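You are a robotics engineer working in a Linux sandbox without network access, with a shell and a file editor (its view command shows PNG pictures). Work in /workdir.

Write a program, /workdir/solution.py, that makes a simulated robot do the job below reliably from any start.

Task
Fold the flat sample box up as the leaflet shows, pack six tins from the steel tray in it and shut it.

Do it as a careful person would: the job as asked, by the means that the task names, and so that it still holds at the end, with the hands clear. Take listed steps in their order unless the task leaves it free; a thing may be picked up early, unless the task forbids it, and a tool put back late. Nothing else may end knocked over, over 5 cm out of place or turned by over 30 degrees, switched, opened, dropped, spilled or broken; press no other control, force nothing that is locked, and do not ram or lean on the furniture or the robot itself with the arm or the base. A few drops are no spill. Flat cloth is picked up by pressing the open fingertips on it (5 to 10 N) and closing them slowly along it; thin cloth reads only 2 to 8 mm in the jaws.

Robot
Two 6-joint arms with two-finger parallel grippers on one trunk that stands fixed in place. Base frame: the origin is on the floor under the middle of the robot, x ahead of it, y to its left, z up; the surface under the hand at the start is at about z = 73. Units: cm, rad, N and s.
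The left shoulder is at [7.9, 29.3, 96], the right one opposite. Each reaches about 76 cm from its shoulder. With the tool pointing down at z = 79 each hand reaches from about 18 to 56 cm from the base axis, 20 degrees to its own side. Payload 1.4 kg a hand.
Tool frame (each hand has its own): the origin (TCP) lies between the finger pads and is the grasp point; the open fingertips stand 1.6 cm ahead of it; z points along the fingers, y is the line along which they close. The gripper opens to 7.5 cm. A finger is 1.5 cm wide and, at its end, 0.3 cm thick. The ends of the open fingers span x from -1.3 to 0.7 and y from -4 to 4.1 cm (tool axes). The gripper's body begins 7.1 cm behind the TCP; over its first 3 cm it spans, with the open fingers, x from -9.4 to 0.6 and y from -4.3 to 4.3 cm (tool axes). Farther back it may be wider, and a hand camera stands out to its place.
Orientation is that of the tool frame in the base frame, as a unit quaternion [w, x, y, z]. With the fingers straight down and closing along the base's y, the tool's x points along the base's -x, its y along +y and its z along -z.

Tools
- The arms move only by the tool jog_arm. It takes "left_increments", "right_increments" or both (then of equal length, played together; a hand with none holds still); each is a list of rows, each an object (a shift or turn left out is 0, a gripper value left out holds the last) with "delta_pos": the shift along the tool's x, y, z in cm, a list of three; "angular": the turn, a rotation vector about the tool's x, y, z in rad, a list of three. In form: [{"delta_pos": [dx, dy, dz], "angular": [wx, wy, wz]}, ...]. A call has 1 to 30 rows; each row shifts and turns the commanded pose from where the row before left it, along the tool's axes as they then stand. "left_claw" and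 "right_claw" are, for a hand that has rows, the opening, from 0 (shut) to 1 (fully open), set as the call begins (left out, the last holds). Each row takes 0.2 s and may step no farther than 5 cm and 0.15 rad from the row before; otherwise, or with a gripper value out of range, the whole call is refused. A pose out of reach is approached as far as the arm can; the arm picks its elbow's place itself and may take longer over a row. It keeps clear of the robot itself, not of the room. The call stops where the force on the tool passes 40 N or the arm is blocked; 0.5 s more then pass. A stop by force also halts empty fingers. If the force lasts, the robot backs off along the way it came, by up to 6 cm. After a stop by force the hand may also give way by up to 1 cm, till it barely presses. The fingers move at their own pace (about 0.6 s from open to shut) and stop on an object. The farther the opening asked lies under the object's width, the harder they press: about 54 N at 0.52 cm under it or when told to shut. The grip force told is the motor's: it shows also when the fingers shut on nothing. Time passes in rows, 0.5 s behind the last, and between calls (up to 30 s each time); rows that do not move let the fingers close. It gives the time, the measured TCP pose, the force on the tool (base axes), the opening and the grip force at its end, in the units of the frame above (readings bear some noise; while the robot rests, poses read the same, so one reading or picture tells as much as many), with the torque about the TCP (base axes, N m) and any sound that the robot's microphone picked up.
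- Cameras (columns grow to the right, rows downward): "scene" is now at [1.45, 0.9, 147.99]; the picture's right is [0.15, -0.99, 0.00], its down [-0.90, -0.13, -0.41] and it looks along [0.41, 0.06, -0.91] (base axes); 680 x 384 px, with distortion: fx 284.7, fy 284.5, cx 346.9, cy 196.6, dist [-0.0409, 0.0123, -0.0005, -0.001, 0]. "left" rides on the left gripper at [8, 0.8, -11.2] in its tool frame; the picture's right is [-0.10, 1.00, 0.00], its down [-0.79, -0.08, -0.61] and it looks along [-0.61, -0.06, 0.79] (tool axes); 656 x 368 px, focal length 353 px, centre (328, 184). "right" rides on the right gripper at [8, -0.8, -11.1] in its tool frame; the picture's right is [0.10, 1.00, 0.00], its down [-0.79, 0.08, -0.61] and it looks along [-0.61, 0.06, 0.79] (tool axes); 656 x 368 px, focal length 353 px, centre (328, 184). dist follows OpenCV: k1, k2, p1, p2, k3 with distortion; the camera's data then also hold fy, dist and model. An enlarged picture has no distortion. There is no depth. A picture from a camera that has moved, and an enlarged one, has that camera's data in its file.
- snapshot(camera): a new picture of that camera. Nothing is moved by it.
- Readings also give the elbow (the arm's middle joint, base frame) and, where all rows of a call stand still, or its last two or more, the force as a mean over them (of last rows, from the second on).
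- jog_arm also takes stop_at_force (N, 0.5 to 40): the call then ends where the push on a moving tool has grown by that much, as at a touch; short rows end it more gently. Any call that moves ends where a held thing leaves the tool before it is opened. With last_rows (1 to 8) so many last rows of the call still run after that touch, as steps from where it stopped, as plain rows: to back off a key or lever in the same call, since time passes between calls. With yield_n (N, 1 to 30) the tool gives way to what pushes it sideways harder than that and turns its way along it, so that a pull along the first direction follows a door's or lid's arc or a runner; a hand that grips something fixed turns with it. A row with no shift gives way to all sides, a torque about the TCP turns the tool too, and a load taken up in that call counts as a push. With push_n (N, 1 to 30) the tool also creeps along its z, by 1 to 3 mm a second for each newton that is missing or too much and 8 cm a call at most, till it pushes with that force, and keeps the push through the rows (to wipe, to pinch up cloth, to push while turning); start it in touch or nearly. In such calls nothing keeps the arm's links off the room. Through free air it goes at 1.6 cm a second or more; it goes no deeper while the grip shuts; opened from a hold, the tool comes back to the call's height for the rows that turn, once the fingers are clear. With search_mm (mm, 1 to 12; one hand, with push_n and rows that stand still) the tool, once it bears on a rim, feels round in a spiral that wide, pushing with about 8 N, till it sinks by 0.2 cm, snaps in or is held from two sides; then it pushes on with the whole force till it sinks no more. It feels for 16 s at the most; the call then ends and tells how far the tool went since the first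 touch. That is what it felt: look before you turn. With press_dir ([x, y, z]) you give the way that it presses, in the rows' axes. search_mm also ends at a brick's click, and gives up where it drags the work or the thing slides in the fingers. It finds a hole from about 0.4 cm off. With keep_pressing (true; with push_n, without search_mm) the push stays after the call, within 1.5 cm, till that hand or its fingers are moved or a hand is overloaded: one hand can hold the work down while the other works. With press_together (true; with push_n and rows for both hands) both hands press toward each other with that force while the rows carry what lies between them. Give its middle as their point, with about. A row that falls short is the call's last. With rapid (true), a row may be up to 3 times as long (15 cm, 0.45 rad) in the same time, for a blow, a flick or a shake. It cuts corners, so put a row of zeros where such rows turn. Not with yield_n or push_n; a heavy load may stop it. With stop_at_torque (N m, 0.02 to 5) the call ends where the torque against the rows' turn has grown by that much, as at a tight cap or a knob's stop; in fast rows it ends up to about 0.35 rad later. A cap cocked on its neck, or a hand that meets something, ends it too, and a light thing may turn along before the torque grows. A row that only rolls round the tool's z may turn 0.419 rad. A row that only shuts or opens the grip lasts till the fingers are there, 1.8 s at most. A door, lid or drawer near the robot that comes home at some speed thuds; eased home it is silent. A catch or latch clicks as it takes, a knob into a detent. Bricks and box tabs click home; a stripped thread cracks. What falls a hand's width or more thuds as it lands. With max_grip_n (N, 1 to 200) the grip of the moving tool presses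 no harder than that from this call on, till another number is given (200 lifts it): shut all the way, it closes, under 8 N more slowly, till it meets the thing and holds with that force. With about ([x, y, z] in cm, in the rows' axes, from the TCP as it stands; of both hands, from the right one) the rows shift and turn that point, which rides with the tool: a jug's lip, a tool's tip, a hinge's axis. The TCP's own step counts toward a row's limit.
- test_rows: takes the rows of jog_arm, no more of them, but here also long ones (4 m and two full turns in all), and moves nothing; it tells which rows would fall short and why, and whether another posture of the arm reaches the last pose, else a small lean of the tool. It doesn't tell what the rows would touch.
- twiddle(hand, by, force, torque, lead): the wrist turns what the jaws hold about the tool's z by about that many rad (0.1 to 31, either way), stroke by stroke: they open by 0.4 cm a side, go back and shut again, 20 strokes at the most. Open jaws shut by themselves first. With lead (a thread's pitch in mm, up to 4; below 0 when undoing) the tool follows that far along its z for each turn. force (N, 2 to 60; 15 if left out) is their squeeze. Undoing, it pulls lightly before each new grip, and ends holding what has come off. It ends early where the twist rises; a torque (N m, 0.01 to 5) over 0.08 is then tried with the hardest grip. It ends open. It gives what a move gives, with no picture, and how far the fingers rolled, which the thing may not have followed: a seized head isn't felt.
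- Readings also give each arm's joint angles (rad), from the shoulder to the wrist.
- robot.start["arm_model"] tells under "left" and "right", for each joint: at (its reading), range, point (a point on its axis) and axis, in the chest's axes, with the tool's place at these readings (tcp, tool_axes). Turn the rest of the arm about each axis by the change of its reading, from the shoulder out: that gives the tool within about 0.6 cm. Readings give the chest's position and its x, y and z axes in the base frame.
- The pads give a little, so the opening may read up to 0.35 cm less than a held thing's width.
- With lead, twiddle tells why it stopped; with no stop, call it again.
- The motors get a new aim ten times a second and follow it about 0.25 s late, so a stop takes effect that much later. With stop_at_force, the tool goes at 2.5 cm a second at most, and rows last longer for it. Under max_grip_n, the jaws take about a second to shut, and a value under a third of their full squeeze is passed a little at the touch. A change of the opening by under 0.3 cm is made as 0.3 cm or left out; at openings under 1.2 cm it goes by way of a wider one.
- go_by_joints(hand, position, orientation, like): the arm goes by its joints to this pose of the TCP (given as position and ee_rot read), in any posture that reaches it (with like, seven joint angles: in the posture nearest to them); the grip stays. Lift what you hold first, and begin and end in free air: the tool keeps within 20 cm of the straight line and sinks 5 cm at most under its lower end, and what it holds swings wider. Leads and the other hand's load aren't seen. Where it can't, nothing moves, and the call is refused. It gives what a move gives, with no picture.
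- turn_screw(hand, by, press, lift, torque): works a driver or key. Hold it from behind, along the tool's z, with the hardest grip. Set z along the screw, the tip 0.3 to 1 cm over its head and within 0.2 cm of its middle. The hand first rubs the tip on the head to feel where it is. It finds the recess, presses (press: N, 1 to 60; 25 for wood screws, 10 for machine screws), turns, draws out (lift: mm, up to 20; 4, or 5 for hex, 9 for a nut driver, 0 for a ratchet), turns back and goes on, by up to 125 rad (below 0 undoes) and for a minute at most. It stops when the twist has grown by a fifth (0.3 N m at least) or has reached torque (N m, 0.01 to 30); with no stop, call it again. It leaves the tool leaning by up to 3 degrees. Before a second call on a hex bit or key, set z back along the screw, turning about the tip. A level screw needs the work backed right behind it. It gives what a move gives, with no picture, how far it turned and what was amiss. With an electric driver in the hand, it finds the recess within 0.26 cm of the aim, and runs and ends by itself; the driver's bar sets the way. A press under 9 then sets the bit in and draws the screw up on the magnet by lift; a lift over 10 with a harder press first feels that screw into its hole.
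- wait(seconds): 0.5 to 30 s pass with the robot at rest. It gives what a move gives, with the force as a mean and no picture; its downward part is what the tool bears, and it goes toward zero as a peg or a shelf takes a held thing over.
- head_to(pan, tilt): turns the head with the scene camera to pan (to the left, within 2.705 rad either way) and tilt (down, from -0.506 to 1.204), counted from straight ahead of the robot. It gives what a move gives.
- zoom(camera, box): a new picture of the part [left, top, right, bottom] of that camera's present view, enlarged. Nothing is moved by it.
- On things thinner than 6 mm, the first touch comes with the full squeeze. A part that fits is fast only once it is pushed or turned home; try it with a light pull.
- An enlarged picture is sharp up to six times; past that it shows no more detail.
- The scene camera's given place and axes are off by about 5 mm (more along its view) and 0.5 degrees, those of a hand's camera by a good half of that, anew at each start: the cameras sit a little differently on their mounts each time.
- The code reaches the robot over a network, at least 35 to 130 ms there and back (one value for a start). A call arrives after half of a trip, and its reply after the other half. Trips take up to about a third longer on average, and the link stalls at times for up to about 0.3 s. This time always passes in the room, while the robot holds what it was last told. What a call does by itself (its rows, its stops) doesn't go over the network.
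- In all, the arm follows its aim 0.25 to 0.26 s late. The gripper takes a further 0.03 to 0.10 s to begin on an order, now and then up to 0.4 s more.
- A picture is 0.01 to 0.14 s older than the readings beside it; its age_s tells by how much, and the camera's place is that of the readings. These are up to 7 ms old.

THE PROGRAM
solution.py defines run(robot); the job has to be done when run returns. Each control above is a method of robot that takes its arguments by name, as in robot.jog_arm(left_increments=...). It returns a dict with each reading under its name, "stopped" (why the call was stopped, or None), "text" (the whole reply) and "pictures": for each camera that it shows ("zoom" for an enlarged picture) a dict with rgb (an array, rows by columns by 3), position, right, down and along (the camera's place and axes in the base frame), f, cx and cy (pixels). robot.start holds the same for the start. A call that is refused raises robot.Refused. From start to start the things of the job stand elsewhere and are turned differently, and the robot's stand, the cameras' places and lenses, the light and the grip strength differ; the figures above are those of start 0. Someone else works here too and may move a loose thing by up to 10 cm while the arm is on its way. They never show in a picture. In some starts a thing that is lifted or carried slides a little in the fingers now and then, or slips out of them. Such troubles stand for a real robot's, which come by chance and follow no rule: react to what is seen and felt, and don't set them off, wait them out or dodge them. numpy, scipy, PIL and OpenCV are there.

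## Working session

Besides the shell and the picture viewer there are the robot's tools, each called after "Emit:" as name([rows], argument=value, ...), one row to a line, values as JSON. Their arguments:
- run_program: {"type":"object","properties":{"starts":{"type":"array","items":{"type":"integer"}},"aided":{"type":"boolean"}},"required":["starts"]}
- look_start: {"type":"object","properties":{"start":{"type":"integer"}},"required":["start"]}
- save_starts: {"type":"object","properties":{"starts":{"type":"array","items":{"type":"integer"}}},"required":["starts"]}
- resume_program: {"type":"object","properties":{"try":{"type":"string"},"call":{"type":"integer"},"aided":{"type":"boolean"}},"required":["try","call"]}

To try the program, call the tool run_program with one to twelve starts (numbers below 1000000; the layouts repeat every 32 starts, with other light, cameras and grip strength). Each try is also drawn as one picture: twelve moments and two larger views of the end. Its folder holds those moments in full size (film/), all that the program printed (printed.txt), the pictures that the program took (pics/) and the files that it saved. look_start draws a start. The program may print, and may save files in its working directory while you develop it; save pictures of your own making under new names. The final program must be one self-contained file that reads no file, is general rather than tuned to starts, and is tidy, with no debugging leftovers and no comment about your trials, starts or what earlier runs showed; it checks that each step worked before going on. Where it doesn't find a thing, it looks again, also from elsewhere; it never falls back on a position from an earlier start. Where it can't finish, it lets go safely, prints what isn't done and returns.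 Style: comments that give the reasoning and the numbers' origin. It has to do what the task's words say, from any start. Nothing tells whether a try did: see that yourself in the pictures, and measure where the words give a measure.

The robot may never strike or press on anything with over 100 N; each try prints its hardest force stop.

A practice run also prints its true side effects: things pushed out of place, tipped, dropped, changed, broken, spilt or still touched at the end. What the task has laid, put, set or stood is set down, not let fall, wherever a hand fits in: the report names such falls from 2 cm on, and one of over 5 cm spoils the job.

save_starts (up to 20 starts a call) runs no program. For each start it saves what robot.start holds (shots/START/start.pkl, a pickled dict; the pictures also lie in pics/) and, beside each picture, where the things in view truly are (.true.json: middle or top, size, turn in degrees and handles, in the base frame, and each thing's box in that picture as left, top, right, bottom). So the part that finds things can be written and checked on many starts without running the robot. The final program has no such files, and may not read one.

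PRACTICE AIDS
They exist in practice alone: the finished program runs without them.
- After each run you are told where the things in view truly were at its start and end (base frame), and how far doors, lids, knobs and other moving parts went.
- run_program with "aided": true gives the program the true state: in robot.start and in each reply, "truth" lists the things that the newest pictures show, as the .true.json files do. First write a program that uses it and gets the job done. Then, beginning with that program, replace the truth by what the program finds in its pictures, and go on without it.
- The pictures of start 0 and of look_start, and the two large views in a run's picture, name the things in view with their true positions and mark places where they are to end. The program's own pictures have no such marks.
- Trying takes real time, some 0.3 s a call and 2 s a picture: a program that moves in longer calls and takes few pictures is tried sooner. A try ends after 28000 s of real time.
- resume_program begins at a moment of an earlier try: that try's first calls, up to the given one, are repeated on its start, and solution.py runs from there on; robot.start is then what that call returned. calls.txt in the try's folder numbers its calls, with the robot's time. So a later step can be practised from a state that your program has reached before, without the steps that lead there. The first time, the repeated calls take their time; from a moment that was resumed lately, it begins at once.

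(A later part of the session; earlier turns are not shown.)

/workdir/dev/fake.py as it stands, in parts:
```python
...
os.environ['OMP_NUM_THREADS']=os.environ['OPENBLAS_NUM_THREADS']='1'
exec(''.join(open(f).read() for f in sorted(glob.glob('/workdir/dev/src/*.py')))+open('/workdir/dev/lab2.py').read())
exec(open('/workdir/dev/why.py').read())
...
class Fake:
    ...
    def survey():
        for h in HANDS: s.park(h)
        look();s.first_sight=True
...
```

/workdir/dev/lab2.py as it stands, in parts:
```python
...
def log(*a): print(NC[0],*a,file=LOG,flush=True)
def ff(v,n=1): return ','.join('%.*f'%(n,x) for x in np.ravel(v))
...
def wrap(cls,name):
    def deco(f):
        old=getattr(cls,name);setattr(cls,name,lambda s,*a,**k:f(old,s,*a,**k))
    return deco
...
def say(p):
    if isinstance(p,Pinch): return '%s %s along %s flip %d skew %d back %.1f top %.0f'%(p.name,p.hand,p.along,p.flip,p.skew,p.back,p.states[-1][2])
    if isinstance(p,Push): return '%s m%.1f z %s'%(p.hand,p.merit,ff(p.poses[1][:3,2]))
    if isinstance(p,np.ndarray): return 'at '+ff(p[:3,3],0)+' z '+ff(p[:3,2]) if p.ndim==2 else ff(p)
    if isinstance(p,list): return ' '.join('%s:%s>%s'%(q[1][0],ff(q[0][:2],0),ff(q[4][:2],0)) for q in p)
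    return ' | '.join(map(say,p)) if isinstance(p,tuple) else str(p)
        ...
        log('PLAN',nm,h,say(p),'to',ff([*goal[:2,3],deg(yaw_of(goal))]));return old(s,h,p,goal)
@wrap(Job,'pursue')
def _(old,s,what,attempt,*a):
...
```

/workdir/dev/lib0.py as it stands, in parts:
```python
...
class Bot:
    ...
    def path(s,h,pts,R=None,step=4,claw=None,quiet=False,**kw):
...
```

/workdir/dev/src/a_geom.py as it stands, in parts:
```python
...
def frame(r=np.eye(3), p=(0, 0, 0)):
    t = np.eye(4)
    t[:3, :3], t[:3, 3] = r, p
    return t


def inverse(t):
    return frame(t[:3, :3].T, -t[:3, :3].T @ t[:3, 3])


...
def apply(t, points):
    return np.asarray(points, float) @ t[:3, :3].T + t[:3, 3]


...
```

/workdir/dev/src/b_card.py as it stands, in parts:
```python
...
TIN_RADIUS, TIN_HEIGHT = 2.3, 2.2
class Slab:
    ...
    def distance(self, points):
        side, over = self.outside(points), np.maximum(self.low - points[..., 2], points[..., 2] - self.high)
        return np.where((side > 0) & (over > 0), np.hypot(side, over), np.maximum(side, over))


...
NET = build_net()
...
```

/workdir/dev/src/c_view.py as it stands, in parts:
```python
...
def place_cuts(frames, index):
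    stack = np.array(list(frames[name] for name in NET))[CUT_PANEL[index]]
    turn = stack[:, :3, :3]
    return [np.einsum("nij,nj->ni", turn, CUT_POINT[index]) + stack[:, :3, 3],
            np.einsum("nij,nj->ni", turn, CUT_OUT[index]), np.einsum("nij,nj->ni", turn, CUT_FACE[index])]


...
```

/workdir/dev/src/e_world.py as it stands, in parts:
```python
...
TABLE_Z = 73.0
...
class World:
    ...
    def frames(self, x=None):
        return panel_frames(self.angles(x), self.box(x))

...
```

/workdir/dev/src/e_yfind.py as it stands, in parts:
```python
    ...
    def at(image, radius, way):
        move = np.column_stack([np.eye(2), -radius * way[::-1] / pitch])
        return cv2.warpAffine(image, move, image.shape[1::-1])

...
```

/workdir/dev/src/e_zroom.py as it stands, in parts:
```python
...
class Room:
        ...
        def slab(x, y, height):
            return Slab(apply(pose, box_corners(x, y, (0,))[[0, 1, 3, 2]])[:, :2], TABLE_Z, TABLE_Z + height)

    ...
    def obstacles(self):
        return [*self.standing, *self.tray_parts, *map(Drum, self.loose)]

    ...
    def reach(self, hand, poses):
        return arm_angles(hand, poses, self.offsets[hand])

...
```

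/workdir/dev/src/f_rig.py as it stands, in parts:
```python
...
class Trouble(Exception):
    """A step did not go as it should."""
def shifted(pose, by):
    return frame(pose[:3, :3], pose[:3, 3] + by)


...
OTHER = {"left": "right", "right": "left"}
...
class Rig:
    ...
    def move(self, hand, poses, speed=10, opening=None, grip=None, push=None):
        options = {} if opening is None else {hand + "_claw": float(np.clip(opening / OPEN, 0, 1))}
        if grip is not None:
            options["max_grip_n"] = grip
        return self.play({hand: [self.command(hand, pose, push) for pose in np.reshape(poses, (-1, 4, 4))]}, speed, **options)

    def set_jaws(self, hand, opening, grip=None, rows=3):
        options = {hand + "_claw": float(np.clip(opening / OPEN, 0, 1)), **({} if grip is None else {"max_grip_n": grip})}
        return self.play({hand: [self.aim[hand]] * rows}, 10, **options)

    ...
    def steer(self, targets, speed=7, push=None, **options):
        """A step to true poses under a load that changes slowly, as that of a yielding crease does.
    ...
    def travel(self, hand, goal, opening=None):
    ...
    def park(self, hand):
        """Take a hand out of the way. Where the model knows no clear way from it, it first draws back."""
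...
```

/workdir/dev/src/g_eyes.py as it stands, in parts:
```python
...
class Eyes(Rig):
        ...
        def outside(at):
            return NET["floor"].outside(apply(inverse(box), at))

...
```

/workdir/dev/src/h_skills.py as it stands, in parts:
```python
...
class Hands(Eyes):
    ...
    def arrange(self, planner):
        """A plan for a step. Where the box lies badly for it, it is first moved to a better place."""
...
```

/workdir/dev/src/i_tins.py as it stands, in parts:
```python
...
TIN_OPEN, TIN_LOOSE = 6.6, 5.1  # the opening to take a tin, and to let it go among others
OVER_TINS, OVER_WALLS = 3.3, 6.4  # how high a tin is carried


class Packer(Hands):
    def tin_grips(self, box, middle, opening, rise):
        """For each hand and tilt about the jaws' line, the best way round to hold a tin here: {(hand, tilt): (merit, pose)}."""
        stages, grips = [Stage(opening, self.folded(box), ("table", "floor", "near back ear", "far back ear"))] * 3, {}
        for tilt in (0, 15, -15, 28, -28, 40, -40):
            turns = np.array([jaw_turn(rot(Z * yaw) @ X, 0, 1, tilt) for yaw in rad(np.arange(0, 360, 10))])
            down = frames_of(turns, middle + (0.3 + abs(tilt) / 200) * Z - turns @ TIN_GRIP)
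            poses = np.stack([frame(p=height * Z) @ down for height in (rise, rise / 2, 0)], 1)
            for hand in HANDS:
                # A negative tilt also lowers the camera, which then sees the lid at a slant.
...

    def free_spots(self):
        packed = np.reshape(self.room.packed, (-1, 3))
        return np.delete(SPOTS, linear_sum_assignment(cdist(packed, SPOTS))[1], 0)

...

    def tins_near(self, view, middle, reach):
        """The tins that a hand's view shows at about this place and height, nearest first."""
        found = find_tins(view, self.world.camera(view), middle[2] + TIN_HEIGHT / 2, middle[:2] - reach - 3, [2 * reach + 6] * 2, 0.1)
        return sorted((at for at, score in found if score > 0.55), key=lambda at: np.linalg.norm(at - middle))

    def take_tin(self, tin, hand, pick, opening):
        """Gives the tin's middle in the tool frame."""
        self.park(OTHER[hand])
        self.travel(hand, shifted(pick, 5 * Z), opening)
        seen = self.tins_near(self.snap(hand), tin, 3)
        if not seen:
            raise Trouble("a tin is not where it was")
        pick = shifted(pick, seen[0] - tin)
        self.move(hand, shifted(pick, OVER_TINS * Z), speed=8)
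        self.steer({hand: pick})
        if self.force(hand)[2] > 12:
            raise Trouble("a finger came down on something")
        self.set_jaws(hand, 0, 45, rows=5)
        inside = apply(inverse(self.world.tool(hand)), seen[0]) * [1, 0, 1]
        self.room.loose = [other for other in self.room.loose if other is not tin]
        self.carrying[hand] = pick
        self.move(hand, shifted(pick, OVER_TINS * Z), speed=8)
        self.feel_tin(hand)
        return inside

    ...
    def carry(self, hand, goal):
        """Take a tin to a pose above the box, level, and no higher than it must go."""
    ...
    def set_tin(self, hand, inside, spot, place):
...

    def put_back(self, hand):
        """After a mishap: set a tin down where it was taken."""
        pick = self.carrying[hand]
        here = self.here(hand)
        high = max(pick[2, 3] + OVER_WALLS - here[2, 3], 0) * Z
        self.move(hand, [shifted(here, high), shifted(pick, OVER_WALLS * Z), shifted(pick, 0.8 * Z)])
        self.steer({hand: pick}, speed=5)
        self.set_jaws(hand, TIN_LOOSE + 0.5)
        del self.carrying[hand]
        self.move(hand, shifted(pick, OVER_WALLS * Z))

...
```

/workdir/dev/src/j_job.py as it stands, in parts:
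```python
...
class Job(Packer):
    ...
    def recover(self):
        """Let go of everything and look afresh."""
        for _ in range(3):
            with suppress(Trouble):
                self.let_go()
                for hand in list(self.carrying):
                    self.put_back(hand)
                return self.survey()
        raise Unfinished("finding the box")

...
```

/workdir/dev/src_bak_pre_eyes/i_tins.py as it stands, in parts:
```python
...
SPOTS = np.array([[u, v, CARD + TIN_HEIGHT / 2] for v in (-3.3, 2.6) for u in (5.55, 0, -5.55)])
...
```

```bash
cd /workdir && cat dev/src/a_geom.py dev/src/b_card.py dev/src/d_arm.py dev/src/e_yfind.py
```

```text
from contextlib import suppress
from copy import copy
from itertools import islice, permutations, product

import cv2
import numpy as np
from scipy.optimize import linear_sum_assignment
from scipy.spatial.distance import cdist
from scipy.spatial.transform import Rotation

X, Y, Z = np.eye(3)
rad, deg = np.radians, np.degrees


def unit(v):
    v = np.asarray(v, float)
    return v / np.linalg.norm(v, axis=-1, keepdims=True)


def rot(v):
    """Rotation matrix of a rotation vector."""
    angle = float(np.linalg.norm(v))
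    if angle < 1e-12:
        return np.eye(3)
    x, y, z = np.asarray(v) / angle
    k = np.array([[0, -z, y], [z, 0, -x], [-y, x, 0]])
    return np.eye(3) + np.sin(angle) * k + (1 - np.cos(angle)) * k @ k


def rotvec(m):
    return Rotation.from_matrix(m).as_rotvec()


def frame(r=np.eye(3), p=(0, 0, 0)):
    t = np.eye(4)
    t[:3, :3], t[:3, 3] = r, p
    return t


def inverse(t):
    return frame(t[:3, :3].T, -t[:3, :3].T @ t[:3, 3])


def yaw_of(t):
    return np.arctan2(t[1, 0], t[0, 0])


def apply(t, points):
    return np.asarray(points, float) @ t[:3, :3].T + t[:3, 3]


def turn_about(point, v):
    """The rigid motion that turns by the rotation vector v about a point."""
    r = rot(v)
    return frame(r, point - r @ point)


def axes(z, x_hint):
    """Tool axes with the fingers along z and x as near to x_hint as can be."""
    z = unit(z)
    x = unit(x_hint - z * (z @ np.asarray(x_hint, float)))
    return np.column_stack([x, np.cross(z, x), z])


# ---------------------------------------------------------------- the card
# Box frame: the origin is under the middle of the floor panel, v (its y) runs
# toward the front wall, u (its x) toward the "far" side, z up. The net was
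# measured in rectified, enlarged pictures of the flat box (cm).
CARD = 0.3
SIDE_U, SIDE_TOP = 9.65, 14.62
EAR_V, WALL_V = 7.33, 7.66
RIM_V, INNER_V, INNER_END = 12.56, 13.24, 17.9
WING_U, FLAP_V, FLAP_END = 9.21, -26.9, -31.1
TIN_RADIUS, TIN_HEIGHT = 2.3, 2.2


class Slab:
    """A convex outline between two heights."""

    def __init__(self, outline, low, high):
        self.outline, self.low, self.high = np.array(outline, float), low, high
        self.ends = np.roll(self.outline, -1, axis=0)
        along = unit(self.ends - self.outline)
        area = np.sum(self.outline[:, 0] * self.ends[:, 1] - self.outline[:, 1] * self.ends[:, 0])
        self.normals = np.sign(area) * np.column_stack([along[:, 1], -along[:, 0]])
        self.offsets = np.sum(self.outline * self.normals, 1)

    def outside(self, points):
        """How far points lie outside the outline."""
        return (points[..., :2] @ self.normals.T - self.offsets).max(-1)

    def distance(self, points):
        side, over = self.outside(points), np.maximum(self.low - points[..., 2], points[..., 2] - self.high)
        return np.where((side > 0) & (over > 0), np.hypot(side, over), np.maximum(side, over))


class Drum(Slab):
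    """The body of a tin that stands upright."""

    def __init__(self, middle):
        self.middle, self.low, self.high = middle, middle[2] - TIN_HEIGHT / 2, middle[2] + TIN_HEIGHT / 2

    def outside(self, points):
        return np.linalg.norm(points[..., :2] - self.middle[:2], axis=-1) - TIN_RADIUS

    def corners(self):
        return np.array([self.middle + rot(Z * angle) @ [TIN_RADIUS + 0.2, 0, z * TIN_HEIGHT / 2]
                         for angle in rad(np.arange(0, 360, 30)) for z in (1, -1)])


class Panel(Slab):
    """A rigid piece of the net, hinged to its parent along a crease."""

    def __init__(self, parent, pivot, outward, outline, creases):
        super().__init__(outline, 0, CARD)
        self.parent = parent
        self.pivot = np.array([*pivot, CARD / 2])
        self.outward = np.array([*outward, 0.0])
        self.axis = np.cross(self.outward, Z)  # a positive turn lifts the panel
        self.cuts = [cut for i, cut in enumerate(zip(self.outline, self.ends, self.normals)) if i not in creases]


def build_net():
    def band(w0, v0, w1, v1):
        return [(w0, v0), (w1, v1), (-w1, v1), (-w0, v0)]

    net = {"floor": Panel(None, (0, 0), (1, 0), band(SIDE_U, -WALL_V, SIDE_U, WALL_V), (0, 1, 2, 3))}
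    net["front"] = Panel("floor", (0, WALL_V), (0, 1), band(9.87, WALL_V, 9.87, RIM_V), (1, 3))
    net["rim"] = Panel("front", (0, RIM_V), (0, 1), band(9.45, RIM_V, 9.4, INNER_V), (1, 3))
    net["inner"] = Panel("rim", (0, INNER_V), (0, 1), band(9.4, INNER_V, 9.08, INNER_END), (1, 3))
    net["back"] = Panel("floor", (0, -WALL_V), (0, -1), band(9.72, -WALL_V, 9.72, -RIM_V), (1, 3))
    net["lid"] = Panel("back", (0, -RIM_V), (0, -1), band(9.3, -RIM_V, 9.3, FLAP_V), (0, 1, 2, 3))
    net["flap"] = Panel("lid", (0, FLAP_V), (0, -1), band(8.7, FLAP_V, 7.72, FLAP_END), (3,))
    wing = [(WING_U, -13.35), (10.1, -13.55), (10.7, -13.95), (11.8, -15.05), (12.6, -16.3),
            (13.35, -17.8), (13.35, -24.75), (WING_U, -26.45)]
    for name, s in (("far", 1), ("near", -1)):
        side = [(SIDE_U, -EAR_V), (SIDE_TOP, -EAR_V), (SIDE_TOP, EAR_V), (SIDE_U, EAR_V)]
        net[name] = Panel("floor", (s * SIDE_U, 0), (s, 0), np.multiply(side, (s, 1)), (0, 2, 3))
        ear = [(10.05, EAR_V), (14.43, EAR_V), (14.43, 11.15), (13.4, 13.15), (10.05, 13.15)]
        for end, e in (("front", 1), ("back", -1)):
            net[f"{name} {end} ear"] = Panel(name, (0, e * EAR_V), (0, e), np.multiply(ear, (s, e)), (0,))
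        net[f"{name} wing"] = Panel("lid", (s * WING_U, 0), (s, 0), np.multiply(wing, (s, 1)), (7,))
    # The inner wall's free edge carries two tabs, and the floor two slots for them.
    for a, b, v in ((-9.08, -7.3, INNER_END), (-6.9, -3.8, 18.2), (-3.4, 3.4, INNER_END),
                    (3.8, 6.9, 18.2), (7.3, 9.08, INNER_END)):
        net["inner"].cuts.append((np.array([a, v]), np.array([b, v]), np.array([0.0, 1.0])))
    for s in (1, -1):
        for v, n in ((6.7, 1.0), (7.2, -1.0)):
            net["floor"].cuts.append((np.array([s * 3.7, v]), np.array([s * 7.0, v]), np.array([0.0, n])))
    return net


NET = build_net()
CREASES = [name for name in NET if name != "floor"]


def panel_frames(angles, base=np.eye(4)):
    """For each panel, the motion that takes it from the flat net to its place."""
    frames = {"floor": base}
    for name in CREASES:
        panel = NET[name]
        frames[name] = frames[panel.parent] @ turn_about(panel.pivot, rad(angles.get(name, 0.0)) * panel.axis)
    return frames


def cut_samples(pitch=0.5):
    """Points on the cut edges, on both faces: panel, place, outward direction, face's normal."""
    rows = []
    for k, panel in enumerate(NET.values()):
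        for a, b, n in panel.cuts:
            count = max(1, int(np.linalg.norm(b - a) / pitch))
            for t in (np.arange(count) + 0.5) / count:
                for z, face in ((CARD, 1), (0, -1)):
                    rows.append([k, *(a + t * (b - a)), z, *n, 0, 0, 0, face])
    rows = np.array(rows)
    return rows[:, 0].astype(int), rows[:, 1:4], rows[:, 4:7], rows[:, 7:10]


CUT_PANEL, CUT_POINT, CUT_OUT, CUT_FACE = cut_samples()


# ---------------------------------------------------------------- the arms
# Link sizes (cm) and joint ranges (rad) are those of robot.start["arm_model"].
# The left arm is the mirror image of the right one.
SIGN = {"left": -1, "right": 1}
SHOULDER_OUT, SHOULDER_Z, UPPER_ARM, FOREARM, FOREARM_BEND, WRIST_LINK = 2.0, 96.0, 26.4, 25.22, 0.2403, 7.39
WRIST_TO_TCP = np.array([4.41, 0.0, 16.63])
JOINT_LOW = np.array([-2.583, -1.536, 0.035, -1.536, 0.035, -2.059])
JOINT_HIGH = np.array([3.019, 2.059, 3.054, 1.536, 3.107, 2.059])


def arm_base(hand):
    return np.array([6.0, -30.0 * SIGN[hand], 0.0])


def arm_chain(hand, q):
    """The tool's pose for six joint angles, and each joint's point and axis."""
    s = SIGN[hand]
    plane = rot(Z * s * q[0])
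    out, across = plane[:, 0], plane[:, 1]
    points = [arm_base(hand), arm_base(hand) + SHOULDER_OUT * out + SHOULDER_Z * Z]
    for length, slope in ((UPPER_ARM, q[1]), (FOREARM, q[1] + q[2] - FOREARM_BEND), (WRIST_LINK, sum(q[1:4]))):
        points.append(points[-1] + length * (np.sin(slope) * out + np.cos(slope) * Z))
    wrist = plane @ rot(Y * sum(q[1:4])) @ rot(X * s * (q[4] - np.pi / 2))
    r = wrist @ rot(Z * s * q[5])
    joint_axes = [s * Z, across, across, across, s * wrist[:, 0], s * wrist[:, 2]]
    return frame(r, points[-1] + r @ WRIST_TO_TCP), np.array(points + points[-1:]), np.array(joint_axes)


def arm_angles(hand, poses, offset=0.0):
    """Elbow-up joint angles for tool poses (any number), and the room left to the nearest joint limit.

    The limits also hold for the joints' readings, which are less than the angles by the offset.
    """
    s = SIGN[hand]
    r = poses[..., :3, :3]
    wrist = poses[..., :3, 3] - r @ WRIST_TO_TCP - arm_base(hand)
    bearing = np.arctan2(wrist[..., 1], wrist[..., 0])
    c, n = np.cos(bearing)[..., None], np.sin(bearing)[..., None]
    out, across = c * r[..., 0, :] + n * r[..., 1, :], c * r[..., 1, :] - n * r[..., 0, :]
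    pitch = np.arctan2(out[..., 2], r[..., 2, 2]) % (2 * np.pi)
    far = np.hypot(wrist[..., 0], wrist[..., 1]) - SHOULDER_OUT - WRIST_LINK * np.sin(pitch)
    up = wrist[..., 2] - SHOULDER_Z - WRIST_LINK * np.cos(pitch)
    cosine = (far ** 2 + up ** 2 - UPPER_ARM ** 2 - FOREARM ** 2) / (2 * UPPER_ARM * FOREARM)
    bend = np.arccos(np.clip(cosine, -1, 1))
    lean = np.arctan2(far, up) - np.arctan2(FOREARM * np.sin(bend), UPPER_ARM + FOREARM * np.cos(bend))
    q = np.stack([s * bearing, lean, bend + FOREARM_BEND, pitch - lean - bend - FOREARM_BEND,
                  np.pi / 2 - s * np.arcsin(np.clip(across[..., 2], -1, 1)),
                  s * np.arctan2(across[..., 0], across[..., 1])], -1)
    room = np.minimum(q - JOINT_LOW - np.maximum(offset, 0), JOINT_HIGH + np.minimum(offset, 0) - q).min(-1)
    return q, np.minimum(room, np.where(cosine < 1, 0.5 * bend - 0.1, -0.1 - 3 * (cosine - 1)))


# The hand in its tool frame, from the robot's description and its outline in the
# hand cameras. A finger's cross sections: z, x from, x to, thickness.
FINGER = ((1.6, -0.6, 0.7, 0.28), (-1.4, -4.1, 0.7, 0.8), (-6.2, -9.4, 0.7, 2.5))
TIP, OPEN = 1.6, 7.5  # the fingertips' lead over the TCP, and the widest opening


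def box_corners(x, y, z):
    return np.array([[a, b, c] for a in x for b in y for c in z], float)


def finger_pieces(opening):
    """The corners of each finger's two convex halves."""
    pieces = []
    for side in (1, -1):
        rings = [box_corners((x0, x1), side * (opening / 2 + np.array([0, thick])), (z,)) for z, x0, x1, thick in FINGER]
        pieces += [np.vstack(rings[:2]), np.vstack(rings[1:])]
    return pieces


def hand_pieces(opening):
    half = max(4.6, opening / 2 + 2.6)
    return finger_pieces(opening) + [box_corners((-9.4, 0.9), (-half, half), (-6.4, -10.1))]


WRIST_PIECES = [box_corners((-7.6, -1.2), (-3.2, 3.2), (-10, -20)),  # the gripper's motor
                box_corners((5.5, 10.8), (-3, 3), (-10, -14.8)),  # the camera
                box_corners((-2, 7), (-1.3, 1.3), (-12, -15))]  # its stalk


def link_piece(a, b, radius):
    return np.vstack([p + box_corners(*[(-radius, radius)] * 3) * 0.85 for p in (a, b)])


def arm_pieces(hand, q, opening):
    """Convex pieces that cover the whole arm, in the base frame."""
    tool, points, _ = arm_chain(hand, q)
    links = [link_piece(a, b, r) for a, b, r in zip(points[1:4], points[2:5], (6, 5, 4.5))]
    return [apply(tool, piece) for piece in hand_pieces(opening) + WRIST_PIECES] + links


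def sag(hand, q):
    """How far the joints give under the arm's weight, beyond their mean (degrees).

    Hand-camera views of a known object give 0.25 and 0.6 degrees per N m at the
    elbow and the wrist; the masses (kg) need only be rough for that.
    """
    tool, points, joint_axes = arm_chain(hand, q)
    loads = ((1.0, (points[2] + points[3]) / 2), (0.4, points[4]), (0.8, apply(tool, [-3.5, 0, -10])))
    torque = [sum(0.0981 * m * joint_axes[j] @ np.cross(at - points[j], -Z) for m, at in loads[j - 2:]) for j in (2, 3)]
    return np.array([0, 0, 0.25 * (torque[0] - 4.0), 0.6 * (torque[1] - 0.7), 0, 0])


# ---------------------------------------------------------------- finding things
TRAY_FLOOR = 0.4  # the tray's floor over the table
TRAY_SLOTS = 7.57 * np.array([[u, v, 0] for u in (-1, 0, 1) for v in (-0.5, 0.5)])  # where its tins stand


def top_view(view, pose, height, corner, size, pitch):
    """The pixels of a level grid (rows along x, columns along y), and the grid's points."""
    cells = np.round(np.divide(size, pitch)).astype(int)
    grid = np.dstack([np.mgrid[:cells[0], :cells[1]].transpose(1, 2, 0) * pitch + corner, np.full(cells, height)])
    return view.project(grid, pose), grid


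def find_box(view, pose, angles, near, turns):
    """The box's pose by its green shape, anywhere on the table, and how well that shape fits (up to 1).

    Standing panels are drawn as they would look at the pose near; turns are degrees from it.
    """
    pitch, half, eye = 0.5, 80, pose[:3, 3]
    pixels, grid = top_view(view, pose, TABLE_Z, (-30, -110), (150, 200), pitch)
    evidence = (np.where(view.green(pixels), 1, -1) * view.shows(pixels)).astype(np.float32)
    best = (-np.inf,)
    for turn in turns:
        box, shape = near @ frame(rot(Z * rad(turn))), np.zeros((2 * half + 1,) * 2, np.float32)
        for name, place in panel_frames(angles, box).items():
            corners = apply(place, np.insert(NET[name].outline, 2, CARD, 1))
            corners = eye + (corners - eye) * (TABLE_Z - eye[2]) / (corners[:, 2:] - eye[2])
            cv2.fillConvexPoly(shape, np.round((corners - box[:3, 3])[:, 1::-1] / pitch + half).astype(np.int32), 1)
        shape = 2 * shape - cv2.dilate(shape, np.ones((9, 9)))  # with a band of table round it
        score = cv2.matchTemplate(evidence, shape, cv2.TM_CCORR) / np.abs(shape).sum()
        row, column = np.unravel_index(score.argmax(), score.shape)
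        best = max(best, (score.max(), turn, frame(box[:3, :3], grid[row + half, column + half])), key=lambda option: option[0])
    return best[2], best[0]


def find_table_edge(view, pose, box):
    """The table's front edge: the last line short of the box at which the picture changes all along.

    Where the robot's own plate hides that edge, the plate's outline is found, which is on the safe side.
    """
    pixels, grid = top_view(view, pose, TABLE_Z, (12, -50), (box[0, 3] - 19, 75), 0.25)
    colour, plain = np.log(view.sample(view.rgb, pixels) + 8), view.shows(pixels) & ~view.green(pixels)
    both = plain[4:] & plain[:-4]
    change = (np.minimum(np.linalg.norm(colour[4:] - colour[:-4], axis=2) / 0.35, 1) * both).sum(1) / np.maximum(both.sum(1), 60)
    return grid[np.flatnonzero(change > 0.85 * change.max())[-1], 0, 0] + 0.25


def find_standing(view, pose, frames):
    """What stands behind the box, as the leaflet does: whatever is there that is not of the wood's colour.

    Each is given as a block over all of the table that it hides, as high as the leaflet (27 cm).
    """
    pitch = 0.5
    pixels, grid = top_view(view, pose, TABLE_Z, frames["floor"][:2, 3] + [4, -42], (50, 88), pitch)
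    red, _, blue = cv2.split(np.log(cv2.GaussianBlur(view.sample(view.rgb, pixels), (0, 0), 1) + 10))
    bare = np.isinf(first_panel_hit(frames, pose[:3, 3], grid.reshape(-1, 3))).reshape(red.shape)
    from_card = pitch * cv2.distanceTransform(bare.astype(np.uint8), cv2.DIST_L2, 3)
    shown = view.shows(pixels) & (from_card > 1.5)
    if not np.any(shown & (from_card < 4.5)):
        return []
    wood = np.median((blue - red)[shown & (from_card < 4.5)])
    other = cv2.morphologyEx((shown & (blue - red > wood + 0.16)).astype(np.uint8), cv2.MORPH_OPEN, np.ones((3, 3)))
    count, labels = cv2.connectedComponents(other)
    patches = [(grid[labels == k][:, :2], view.green(pixels)[labels == k].mean()) for k in range(1, count)]
    # The tray and the floor beside the table are pale too, but bear no green pictures of the box.
    return [Slab(cv2.convexHull(points.astype(np.float32))[:, 0], TABLE_Z, TABLE_Z + 27)
            for points, green in patches if len(points) * pitch ** 2 > 30 and green > 0.03]


def find_tray(tins, last=None):
    """The tray's pose by the rows that its tins stand in, and how many of them do; of equal ones, that nearest the last."""
    options = []
    for a, b in permutations(tins, 2):
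        if abs(np.linalg.norm(b - a) - 7.57) < 0.6:
            for yaw, slot in product(np.arctan2(*(b - a)[1::-1]) + np.array([0, np.pi / 2]), TRAY_SLOTS):
                tray = frame(rot(Z * yaw), a - rot(Z * yaw) @ slot)
                misses = cdist(apply(tray, TRAY_SLOTS), tins).min(1)
                moved = 0 if last is None else cdist(apply(tray, TRAY_SLOTS), apply(last, TRAY_SLOTS)).min(1).mean()
                options.append((np.sum(misses < 0.9), -moved - misses[misses < 0.9].mean(), tray))
    count, _, tray = max(options, key=lambda option: option[:2], default=(0, 0, last))
    return tray, count


def find_tins(view, pose, height, corner, size, pitch):
    """The middles of the tins whose lids lie at this height, best first, each with its score (0 to 1).

    A lid's cream label is 2.05 cm in radius. All the way round it has more blue than
    its gold rim, the tray, the table and the card; in shadow it still has a greater share of blue.
    """
    pixels, _ = top_view(view, pose, height, corner, size, pitch)
    shown = view.shows(pixels, view.bare).astype(np.float32)
    red, _, blue = cv2.split(np.log(cv2.GaussianBlur(view.sample(view.rgb, pixels), (0, 0), 0.6) + 10))
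    cues = np.dstack([blue, blue - red])

    def at(image, radius, way):
        move = np.column_stack([np.eye(2), -radius * way[::-1] / pitch])
        return cv2.warpAffine(image, move, image.shape[1::-1])

    plain = np.dstack([cv2.morphologyEx(blue, cv2.MORPH_CLOSE, np.ones((int(0.3 / pitch) * 2 + 1,) * 2)), cues[..., 1]])  # without the print
    falls = []
    for angle in np.linspace(0, 2 * np.pi, 24, endpoint=False):
        way = np.array([np.cos(angle), np.sin(angle)])
        inside = np.minimum(at(plain, 1.0, way), at(plain, 1.7, way))
        fall = (inside - np.minimum(at(cues, 2.2, way), at(cues, 2.2 + 2 * pitch, way))).max(-1)
        seen = np.minimum(*(at(shown, radius, way) for radius in (1.5, 2.5))) > 0.5
        falls.append(np.where(seen, np.clip(fall / 0.25, -1, 1), 0.4))
    score = cv2.GaussianBlur(np.sort(falls, 0)[:12].mean(0), (0, 0), 0.15 / pitch)
    found = []
    while score.max() > 0.5:
        cell = np.array(np.unravel_index(score.argmax(), score.shape))
        cells = np.argwhere(score > 0.9 * score.max())
        middle = cells[np.linalg.norm(cells - cell, axis=1) < 1 / pitch].mean(0)
        found.append((np.r_[corner + middle * pitch, height - TIN_HEIGHT / 2], score.max()))
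        cv2.circle(score, cell[::-1].tolist(), int(4 / pitch), 0, -1)
    return found
```

```bash
cd /workdir && cat dev/ed.py && python3 - <<'E'
import sys;sys.path.insert(0,'dev')
p='dev/src/i_tins.py';s=open(p).read()
a=s.index('    def free_spots(self):');b=s.index('    def tins_near(')
s=s[:a]+'''    def in_box(self, tin):
        return NET["floor"].outside(apply(inverse(self.world.box()), tin)) < 0

    def plan_spots(self, box):
        """The free spots, each with the grips that are good there whichever others are filled; None if one is out of reach."""
        room, places = self.room, []
        packed, loose = room.packed, room.loose
        spots = np.delete(SPOTS, linear_sum_assignment(cdist(np.reshape(packed, (-1, 3)), SPOTS))[1], 0)
        room.loose = [tin for tin in loose if not self.in_box(tin)]
        for k, spot in enumerate(spots):
            room.packed = [*packed, *np.delete(spots, k, 0)]
            places.append(self.tin_grips(box, apply(box, spot), TIN_LOOSE, OVER_WALLS) if all(places) else {})
        room.packed, room.loose = packed, loose
        return all(places) and list(zip(spots, places))

'''+s[b:]
s=s.replace('''class Packer(Hands):
''','''def common_grip(picks, places):
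    """The best hand and tilt that are good both to take a tin and to set it down: (merit, (hand, tilt))."""
    return max(((picks[key][0] + places[key][0], key) for key in picks if key in places), default=(-9, None))


class Packer(Hands):
''')
s=s.replace('''    def take_tin(self, tin, hand, pick, opening):
        """Gives the tin's middle in the tool frame."""
        self.park(OTHER[hand])
        self.travel(hand, shifted(pick, 5 * Z), opening)
''','''    def opening_for(self, tin):
        return TIN_LOOSE + 0.4 if self.in_box(tin) else TIN_OPEN

    def take_tin(self, tin, hand, pick):
        """Gives the tin's middle in the tool frame."""
        self.park(OTHER[hand])
        self.travel(hand, shifted(pick, OVER_TRAY * Z), self.opening_for(tin))
''')
s=s.replace("OVER_TINS, OVER_WALLS = 3.3, 6.4  # how high a tin is carried","OVER_TINS, OVER_TRAY, OVER_WALLS = 3.3, 5.0, 6.4  # how high a tin is carried, and from where it is looked at")
a=s.index('    def put_back(self, hand):')
s=s[:a]+'''    def put_down(self, hand):
        """Set a tin down outside the box: where it was taken, unless another place has been chosen."""
        pose, here = self.carrying[hand], self.here(hand)
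        above = shifted(pose, OVER_TRAY * Z)
        high = max(above[2, 3], here[2, 3], TABLE_Z + OVER_WALLS + 2 if self.in_box(here[:3, 3]) else 0)
        self.move(hand, [shifted(here, (high - here[2, 3]) * Z), shifted(above, (high - above[2, 3]) * Z), shifted(pose, 0.8 * Z)])
        self.steer({hand: shifted(pose, -0.2 * Z)}, speed=5)
        self.set_jaws(hand, TIN_LOOSE + 0.5)
        del self.carrying[hand]
        self.move(hand, above)

    def pass_on(self, tin, picks, places):
        """Where no hand reaches both a tin and its spot, one sets it on the table for the other. Gives its middle and the grips there."""
        outline = place_cuts(self.world.frames(), slice(None))[0]
        grid = np.array([[x, y, TABLE_Z + TIN_HEIGHT / 2] for x in self.room.edge + np.arange(6, 27, 3) for y in range(-15, 16, 3)])
        for middle in sorted(grid, key=lambda at: np.hypot(at[0] - 38, at[1])):  # both arms work easily about there
            if min(cdist([middle], outline).min(), *(slab.distance(middle) for slab in self.room.obstacles())) > 7 and not self.in_box(middle):
                grips = self.tin_grips(self.world.box(), middle, TIN_OPEN, OVER_TRAY)
                key = common_grip(picks, grips)[1]
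                if key and common_grip(grips, places)[1]:
                    hand = key[0]
                    self.take_tin(tin, hand, picks[key][1])
                    self.carry(hand, shifted(grips[key][1], OVER_TRAY * Z))
                    self.carrying[hand] = grips[key][1]
                    self.put_down(hand)
                    self.room.loose.append(middle)
                    return middle, grips
        raise Trouble("there is no place to pass a tin on")

    def pack(self):
        """Carry the loose tins to the free spots, first any that stands badly in the box, and count them again."""
        self.survey()
        spots = self.arrange(self.plan_spots)
        box = self.world.box()
        tins = [(tin, self.tin_grips(box, tin, self.opening_for(tin), OVER_TRAY)) for tin in self.room.loose]
        tins = sorted((entry for entry in tins if entry[1]), key=lambda entry: not self.in_box(entry[0]))
        if not tins:
            raise Trouble("no loose tin is within reach")
        for n, k in zip(*linear_sum_assignment([[common_grip(picks, places)[0] for _, places in spots] for _, picks in tins], maximize=True)):
            (tin, picks), (spot, places) = tins[n], spots[k]
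            if not common_grip(picks, places)[1]:
                tin, picks = self.pass_on(tin, picks, places)
            key = common_grip(picks, places)[1]
            self.set_tin(key[0], self.take_tin(tin, key[0], picks[key][1]), spot, inverse(box) @ places[key][1])
        self.survey()
'''
open(p,'w').write(s)
p='dev/src/j_job.py';s=open(p).read();s=s.replace('self.put_back(hand)','self.put_down(hand)');open(p,'w').write(s)
p='dev/lab2.py';s=open(p).read()
s=s.replace("""    if isinstance(p,list): return ' '.join('%s:%s>%s'%(q[1][0],ff(q[0][:2],0),ff(q[4][:2],0)) for q in p)""","""    if isinstance(p,list): return ' '.join('%s:%s'%(ff(q[0][:2],0),''.join(sorted({k[0][0] for k in q[1]}))) for q in p)""")
s=s.replace("@wrap(Job,'pursue')","""@wrap(Packer,'take_tin')
def _(old,s,tin,h,pick):
    log('PLAN take',h,ff(tin),'z',ff(pick[:3,2],2),'y',ff(pick[:3,1],2));r=old(s,tin,h,pick);log('TAKEN',ff(r,2));return r
@wrap(Packer,'tins_near')
def _(old,s,view,middle,reach):
    r=old(s,view,middle,reach);log('SEEN',reach,[ff((a-middle)[:2],2) for a in r]);return r
@wrap(Packer,'set_tin')
def _(old,s,h,inside,spot,place):
    log('PLAN set',h,ff(spot),'z',ff(place[:3,2],2),'y',ff(place[:3,1],2));old(s,h,inside,spot,place);log('SET',ff(s.room.packed[-1],2))
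@wrap(Job,'pursue')""")
open(p,'w').write(s)
E
cat dev/g.sh; (timeout 560 python3 dev/fake.py a 3 6 7 14 19 20 > /tmp/fa.txt 2>&1 &) ; timeout 560 python3 dev/fake.py b 25 26 27 29 31 12 > /tmp/fb.txt 2>&1; cat /tmp/fa.txt /tmp/fb.txt
```

```text
class F:
    def __init__(s,name): s.p='/workdir/dev/src/'+name+'.py';s.s=open(s.p).read()
    def sub(s,a,b):
        assert s.s.count(a)==1,(a,s.s.count(a));s.s=s.s.replace(a,b);s.save();return s
    def cut(s,a,b,new):
        i=s.s.index(a);j=s.s.index(b,i) if b else len(s.s);s.s=s.s[:i]+new+s.s[j:];s.save();return s
    def save(s): open(s.p,'w').write(s.s)
#!/bin/bash
# dev/g.sh RUN [from] [to] [regex]
d=$(ls -d /workdir/runs/$1* | tail -1); awk -v a=${2:-0} -v b=${3:-99999} '$1>=a&&$1<=b' $d/log.txt | grep -E "${4:-PLAN|LOOK|SURVEY|UNSURE|TEXT|TROUBLE|CAL|BAD|TINS|END}" | cut -c1-${W:-220}
3 e 35 49,-10,2 OK 468 calls 17s ['dr44.0,-21.0,2.0', 'sr42.5,-21.0,6.0'] []
6 e 30 43,-10,-6 OK 465 calls 22s ['dr41.0,-21.0,-6.0', 'sr41.0,-21.0,6.0'] []
7 e 35 49,-17,31 FAIL raising the near side 11 calls 1s [] ["While raising the near side: the hands can't reach the box for this."]
14 e 30 45,-5,-25 OK 456 calls 21s ['dr41.0,-21.0,-25.0', 'sr41.0,-21.0,6.0'] []
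19 e 30 44,-16,-27 OK 452 calls 19s ['dr41.0,-21.0,-27.0', 'sr41.0,-21.0,6.0'] []
20 e 35 54,-14,-29 OK 455 calls 15s ['dr42.5,-21.0,-29.0', 'sr42.5,-21.0,6.0'] []
25 e 30 44,-6,-27 OK 466 calls 22s ['dr41.0,-21.0,-27.0', 'sr41.0,-21.0,6.0'] []
26 e 30 49,-25,-4 OK 429 calls 22s ['dr41.0,-24.0,-4.0', 'sr39.5,-21.0,6.0'] []
27 e 35 51,-24,-28 OK 454 calls 15s ['dr42.5,-21.0,-28.0', 'sr42.5,-21.0,6.0'] []
29 e 35 52,-13,-3 OK 455 calls 15s ['dr44.0,-21.0,-3.0', 'sr42.5,-21.0,6.0'] []
31 e 35 49,-10,-27 OK 470 calls 15s ['dr42.5,-21.0,-27.0', 'sr42.5,-21.0,6.0'] []
12 e 30 48,-20,2 OK 421 calls 17s ['dr41.0,-21.0,2.0'] []
```

```bash
cd /workdir && (timeout 560 python3 dev/fake.py a 0 1 2 4 5 8 9 10 11 13 > /tmp/fa.txt 2>&1 &) ; timeout 560 python3 dev/fake.py b 15 16 17 18 21 22 23 24 28 30 > /tmp/fb.txt 2>&1; sleep 20; cat /tmp/fa.txt /tmp/fb.txt; cat dev/map.py dev/why.py; grep -E "PLAN (take|set)" /tmp/fka/log3.txt
```

```text
0 e 20 35,-18,17 OK 417 calls 29s ['dr36.5,-24.0,17.0', 'sr38.0,-21.0,6.0', 'sr38.0,-21.0,-8.0', 'sr38.0,-21.0,6.0'] []
1 e 25 46,-3,-15 OK 456 calls 20s ['dr41.0,-21.0,-15.0', 'sr41.0,-21.0,6.0'] []
2 e 25 46,-8,-16 OK 455 calls 20s ['dr41.0,-21.0,-16.0', 'sr41.0,-21.0,6.0'] []
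4 e 35 51,-14,8 OK 433 calls 14s ['dr44.0,-21.0,8.0', 'sr42.5,-21.0,6.0'] []
5 e 25 41,-16,-7 OK 430 calls 20s ['dr41.0,-21.0,-7.0', 'sr41.0,-21.0,6.0'] []
8 e 25 40,-9,26 OK 449 calls 21s ['sr39.5,-21.0,6.0'] []
9 e 25 39,-16,22 OK 435 calls 21s ['dr36.5,-21.0,22.0', 'sr41.0,-21.0,6.0', 'sr39.5,-21.0,-1.0'] []
10 e 25 38,-23,3 OK 404 calls 22s ['dr41.0,-21.0,3.0', 'sr39.5,-21.0,-1.0', 'sr41.0,-21.0,6.0', 'sr39.5,-21.0,6.0'] []
15 e 25 44,-13,-6 OK 417 calls 19s ['dr41.0,-21.0,-6.0', 'sr41.0,-21.0,6.0'] []
16 e 20 37,-9,-8 OK 466 calls 24s ['dr39.5,-21.0,-8.0', 'sr39.5,-21.0,6.0', 'sr39.5,-21.0,-1.0', 'sr39.5,-21.0,6.0'] []
17 e 25 44,-16,14 OK 442 calls 20s ['dr41.0,-21.0,14.0', 'sr41.0,-21.0,6.0'] []
18 e 30 42,-26,-4 OK 429 calls 19s ['dr41.0,-21.0,-4.0', 'sr41.0,-21.0,6.0'] []
21 e 20 35,-17,-22 OK 405 calls 28s ['dr36.5,-21.0,-22.0', 'sr38.0,-21.0,6.0', 'sr38.0,-21.0,-8.0', 'sr38.0,-21.0,6.0'] []
22 e 25 42,-8,-4 OK 455 calls 19s ['dr41.0,-21.0,-4.0', 'sr41.0,-21.0,6.0'] []
23 e 30 46,-27,-6 OK 417 calls 18s ['dr41.0,-21.0,-6.0', 'sr41.0,-21.0,6.0'] []
24 e 20 40,-14,13 OK 421 calls 22s ['dr41.0,-21.0,13.0', 'sr41.0,-21.0,6.0', 'sr39.5,-21.0,6.0'] []
28 e 30 52,-25,6 OK 404 calls 18s ['dr41.0,-25.5,6.0', 'sr41.0,-24.0,-1.0', 'sr41.0,-21.0,6.0'] []
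30 e 25 44,-30,9 OK 394 calls 18s ['dr41.0,-27.0,9.0', 'sr41.0,-21.0,6.0'] []
import sys;args=sys.argv[1:];sys.argv=['x','m'];exec(open('/workdir/dev/fake.py').read().split("if __name__")[0])
s=make(10);s.room.tray_parts=[];s.room.loose=[];s.room.standing=[]
for h in HANDS: s.play({h:[s.command(h,PARKED[h])]},20)
def put(**a): s.world=s.world.supposing({k.replace('_',' '):v for k,v in a.items()})
def at(x,y,yaw): return frame(rot(Z*rad(yaw)),[x,y,73])
def grid(f,xs,ys,yaws):
    print('   '+''.join(('yaw %d'%w).ljust(len(ys)+2) for w in yaws),'y',ys)
    for x in xs: print('%2d '%x+'  '.join(''.join(f(at(x,y,w)) for y in ys) for w in yaws),flush=True)
def pin(name,rest):
    def f(B):
        p=s.plan_pinch(B,name,rest);return '.' if not p else (p.hand[0].upper() if p.skew==0 else p.hand[0] if abs(p.skew)==12 else '~')
    return f
def pl(fn):
    def f(B):
        p=fn(B)
        if not p: return '.'
        p=p[0] if isinstance(p,tuple) else p
        return p.hand[0].upper() if p.merit>0 else p.hand[0]
    return f
exec(args[0])
def why(s,top=3):
    """patch choose to explain"""
    old=s.choose
    def choose(hand,poses,stages,cost,batch=250):
        r=old(hand,poses,stages,cost,batch)
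        if r is None:
            q,room=arm_angles(hand,poses);k=room.min(1).argmax()
            ok=np.flatnonzero(room.min(1)>0.05)
            print(hand,'n',len(poses),'reachable',len(ok),'best room',np.round(room[k],2),'q',np.round(q[k,room[k].argmin()],2))
            if len(ok):
                ok=ok[:300];sp=np.array([s.room.spare(hand,poses[ok][:,[j]],[st]) for j,st in enumerate(stages)]).T
                for i in np.argsort(-sp.min(1))[:top]: print('   ',ok[i],np.round(sp[i],1))
        else: print(hand,'ok',r)
        return r
    s.choose=choose
def worst(s,hand,pose,stage):
    q=arm_angles(hand,pose)[0];b=arm_balls(hand,pose,q,stage.opening);out=[]
    for name,p in NET.items():
        g=np.where(ON_FINGER&(name in stage.touched),9,p.distance(apply(inverse(stage.frames[name]),b)))-RADII-KEEP;out.append((round(g.min(),2),name,int(g.argmin())))
    for name,sl in list(s.room.things.items())+[('table',s.room.table),('plate',ROBOT_BODY[0])]:
        g=sl.distance(b)-RADII-KEEP
        if name=='plate': g=np.where(ON_HAND,g,99)
        out.append((round(g.min(),2),name,int(g.argmin())))
    return [(float(a),n,(np.round(HAND_BALLS[k,[0,2,5]],1).tolist() if k<len(HAND_BALLS) else 'link')) for a,n,k in sorted(out)[:2]]
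def why2(s,n=3):
    old=s.choose
    def choose(hand,poses,stages,cost,batch=250):
        r=old(hand,poses,stages,cost,batch)
        if stages[0].other is None:
            q,room=arm_angles(hand,poses);ok=np.flatnonzero(room.min(1)>0.05);print(hand,'reachable',len(ok),'min cost all',cost.min().round(2),'result',r)
            for i in ok[np.argsort(cost[ok])[:n]]:
                sp=np.array([s.room.spare(hand,poses[[i]][:,[j]],[st])[0] for j,st in enumerate(stages)]);j=sp.argmin()
                print('  ',i,round(cost[i],2),np.round(poses[i,1,:3,2],2),np.round(poses[i,1,:3,0],2),np.round(sp,1),j,worst(s,hand,poses[i,j],stages[j]))
        return r
    s.choose=choose
287 PLAN take left 51.4,25.9,74.5 z 0.00,0.00,-1.00 y 1.00,0.00,0.00
297 PLAN take right 41.0,0.0,74.1 z 0.36,0.30,-0.88 y -0.64,0.77,0.00
303 PLAN set right 5.5,-3.3,1.4 z 0.43,0.19,-0.88 y -0.41,0.91,0.00
309 PLAN take left 56.6,31.4,74.5 z 0.00,0.00,-1.00 y -1.00,0.00,0.00
320 PLAN take right 41.0,0.0,74.1 z 0.00,0.00,-1.00 y -0.94,-0.34,0.00
326 PLAN set right 0.0,-3.3,1.4 z 0.00,0.00,-1.00 y -0.07,1.00,0.00
332 PLAN take left 56.9,20.7,74.5 z 0.00,0.00,-1.00 y 0.94,-0.34,0.00
343 PLAN take right 41.0,0.0,74.1 z 0.00,0.00,-1.00 y -0.98,0.17,0.00
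349 PLAN set right -5.5,-3.3,1.4 z 0.00,0.00,-1.00 y -0.07,1.00,0.00
355 PLAN take left 62.1,26.2,74.5 z 0.13,0.22,-0.97 y 0.87,-0.50,0.00
367 PLAN take right 41.0,0.0,74.1 z 0.36,0.30,-0.88 y -0.64,0.77,0.00
373 PLAN set right 5.5,2.6,1.4 z 0.47,0.03,-0.88 y -0.07,1.00,0.00
379 PLAN take left 62.4,15.5,74.5 z 0.47,-0.00,-0.88 y 0.00,1.00,0.00
390 PLAN take right 41.0,0.0,74.1 z 0.00,0.00,-1.00 y 0.17,0.98,0.00
396 PLAN set right 0.0,2.6,1.4 z 0.00,0.00,-1.00 y 0.10,0.99,0.00
402 PLAN take left 67.6,21.0,74.5 z 0.60,0.22,-0.77 y -0.34,0.94,0.00
413 PLAN take right 41.0,0.0,74.1 z 0.00,0.00,-1.00 y 0.17,0.98,0.00
419 PLAN set right -5.5,2.6,1.4 z 0.00,0.00,-1.00 y 0.10,0.99,0.00
```

```bash
cd /workdir && tail -3 /tmp/fa.txt; python3 dev/map.py "
s.room.put_edge(35)
for nm in ('near','far'):
  for r in (0,17,36,60):
    print(nm,r);put(**{nm:r});grid(pin(nm,r),[42,44,45,47,49,51],[-30,-27,-24,-21,-18,-15,-12],[25,31,36]);put(**{nm:0})
"
```

```text
8 e 25 40,-9,26 OK 449 calls 21s ['sr39.5,-21.0,6.0'] []
9 e 25 39,-16,22 OK 435 calls 21s ['dr36.5,-21.0,22.0', 'sr41.0,-21.0,6.0', 'sr39.5,-21.0,-1.0'] []
10 e 25 38,-23,3 OK 404 calls 22s ['dr41.0,-21.0,3.0', 'sr39.5,-21.0,-1.0', 'sr41.0,-21.0,6.0', 'sr39.5,-21.0,6.0'] []
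near 0
   yaw 25   yaw 31   yaw 36    y [-30, -27, -24, -21, -18, -15, -12]
42 .......  RRRRRRR  RRRRRRR
44 RRRRRRR  RRRRRRR  RRRRRRR
45 RRRRRRR  RRRRRRR  RRRRRRR
47 RRRRRRR  RRRRRRR  RRRRRRR
49 RRRRRRR  RRRRRRR  RRRRRRR
51 RRRRRR~  RRRRRRr  RRRRRRR
near 17
   yaw 25   yaw 31   yaw 36    y [-30, -27, -24, -21, -18, -15, -12]
42 .......  RRRRRr~  RRRRRrr
44 RRRrr~~  RRRRrr~  RRRRrr~
45 RRRr~.~  RRRrr~~  RRrRr~~
47 Rrr~...  rrrr~.~  rrrrr~~
49 rr~....  ~rr~...  r~rr~.~
51 ~~.....  ~r~~...  ~~r~~..
near 36
   yaw 25   yaw 31   yaw 36    y [-30, -27, -24, -21, -18, -15, -12]
42 RRRRRRR  RRRRRRR  RRRRRRR
44 RRRRRRR  RRRRRRR  RRRRRRR
45 RRRRRRR  RRRRRRR  RRRRRRR
47 RRRRRRR  RRRRRRR  RRRRRRR
49 RRRRRr.  RRRRRRr  RRRRRRr
51 RRRRr..  RRRRrr.  RRrRRr.
near 60
   yaw 25   yaw 31   yaw 36    y [-30, -27, -24, -21, -18, -15, -12]
42 RRRRr.~  RRRRrr~  RRRRRr~
44 RRrr..~  RRRrr~~  RRRRr~~
45 Rrr~..~  rRrr~~~  RrRrr~~
47 rr~....  rrr~..~  rrrr~.~
49 r~.....  ~r~....  ~~r~...
51 ~......  r~.....  ~~~....
far 0
   yaw 25   yaw 31   yaw 36    y [-30, -27, -24, -21, -18, -15, -12]
42 RRRRRR~  RRRRRR~  RRRRRRR
44 RRRRR..  RRRRR~.  RRRRRR~
45 RRRR...  RRRRR..  RRRRR~~
47 RRr....  RRRr...  RRRR~..
49 r~.....  Rr~....  RRr~...
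51 .......  r~.....  rr~....
far 17
   yaw 25   yaw 31   yaw 36    y [-30, -27, -24, -21, -18, -15, -12]
42 RRRRRRR  RRRRRRR  RRRRRRR
44 RRRRRR.  RRRRRR~  RRRRRRR
45 RRRRRR.  RRRRRR.  RRRRRR~
47 RRRR...  RRRRR..  RRRRR~.
49 RRr....  RRRr...  rRRR~..
51 r~.....  Rr~....  rRr~...
far 36
   yaw 25   yaw 31   yaw 36    y [-30, -27, -24, -21, -18, -15, -12]
42 RRRRRRR  RRRRRRR  RRRRRRR
44 RRRRRRR  RRRRRRR  RRRRRRR
45 RRRRRR.  RRRRRR~  RRRRRRR
47 RRRRR..  RRRRR..  RRRRRr.
49 RRR....  RRRR...  rRRRr..
51 Rr.....  RRr....  rRRr...
far 60
   yaw 25   yaw 31   yaw 36    y [-30, -27, -24, -21, -18, -15, -12]
42 RRRRRRR  RRRRRRR  RRRRRRR
44 RRRRRRR  RRRRRRR  RRRRRRR
45 RRRRRRR  RRRRRRR  RRRRRRR
47 RRRRRR.  RRRRRR.  RRRRRRr
49 RRRRr..  RRRRR..  RRRRRr.
51 RRR....  RRRr...  rRRRr..
```

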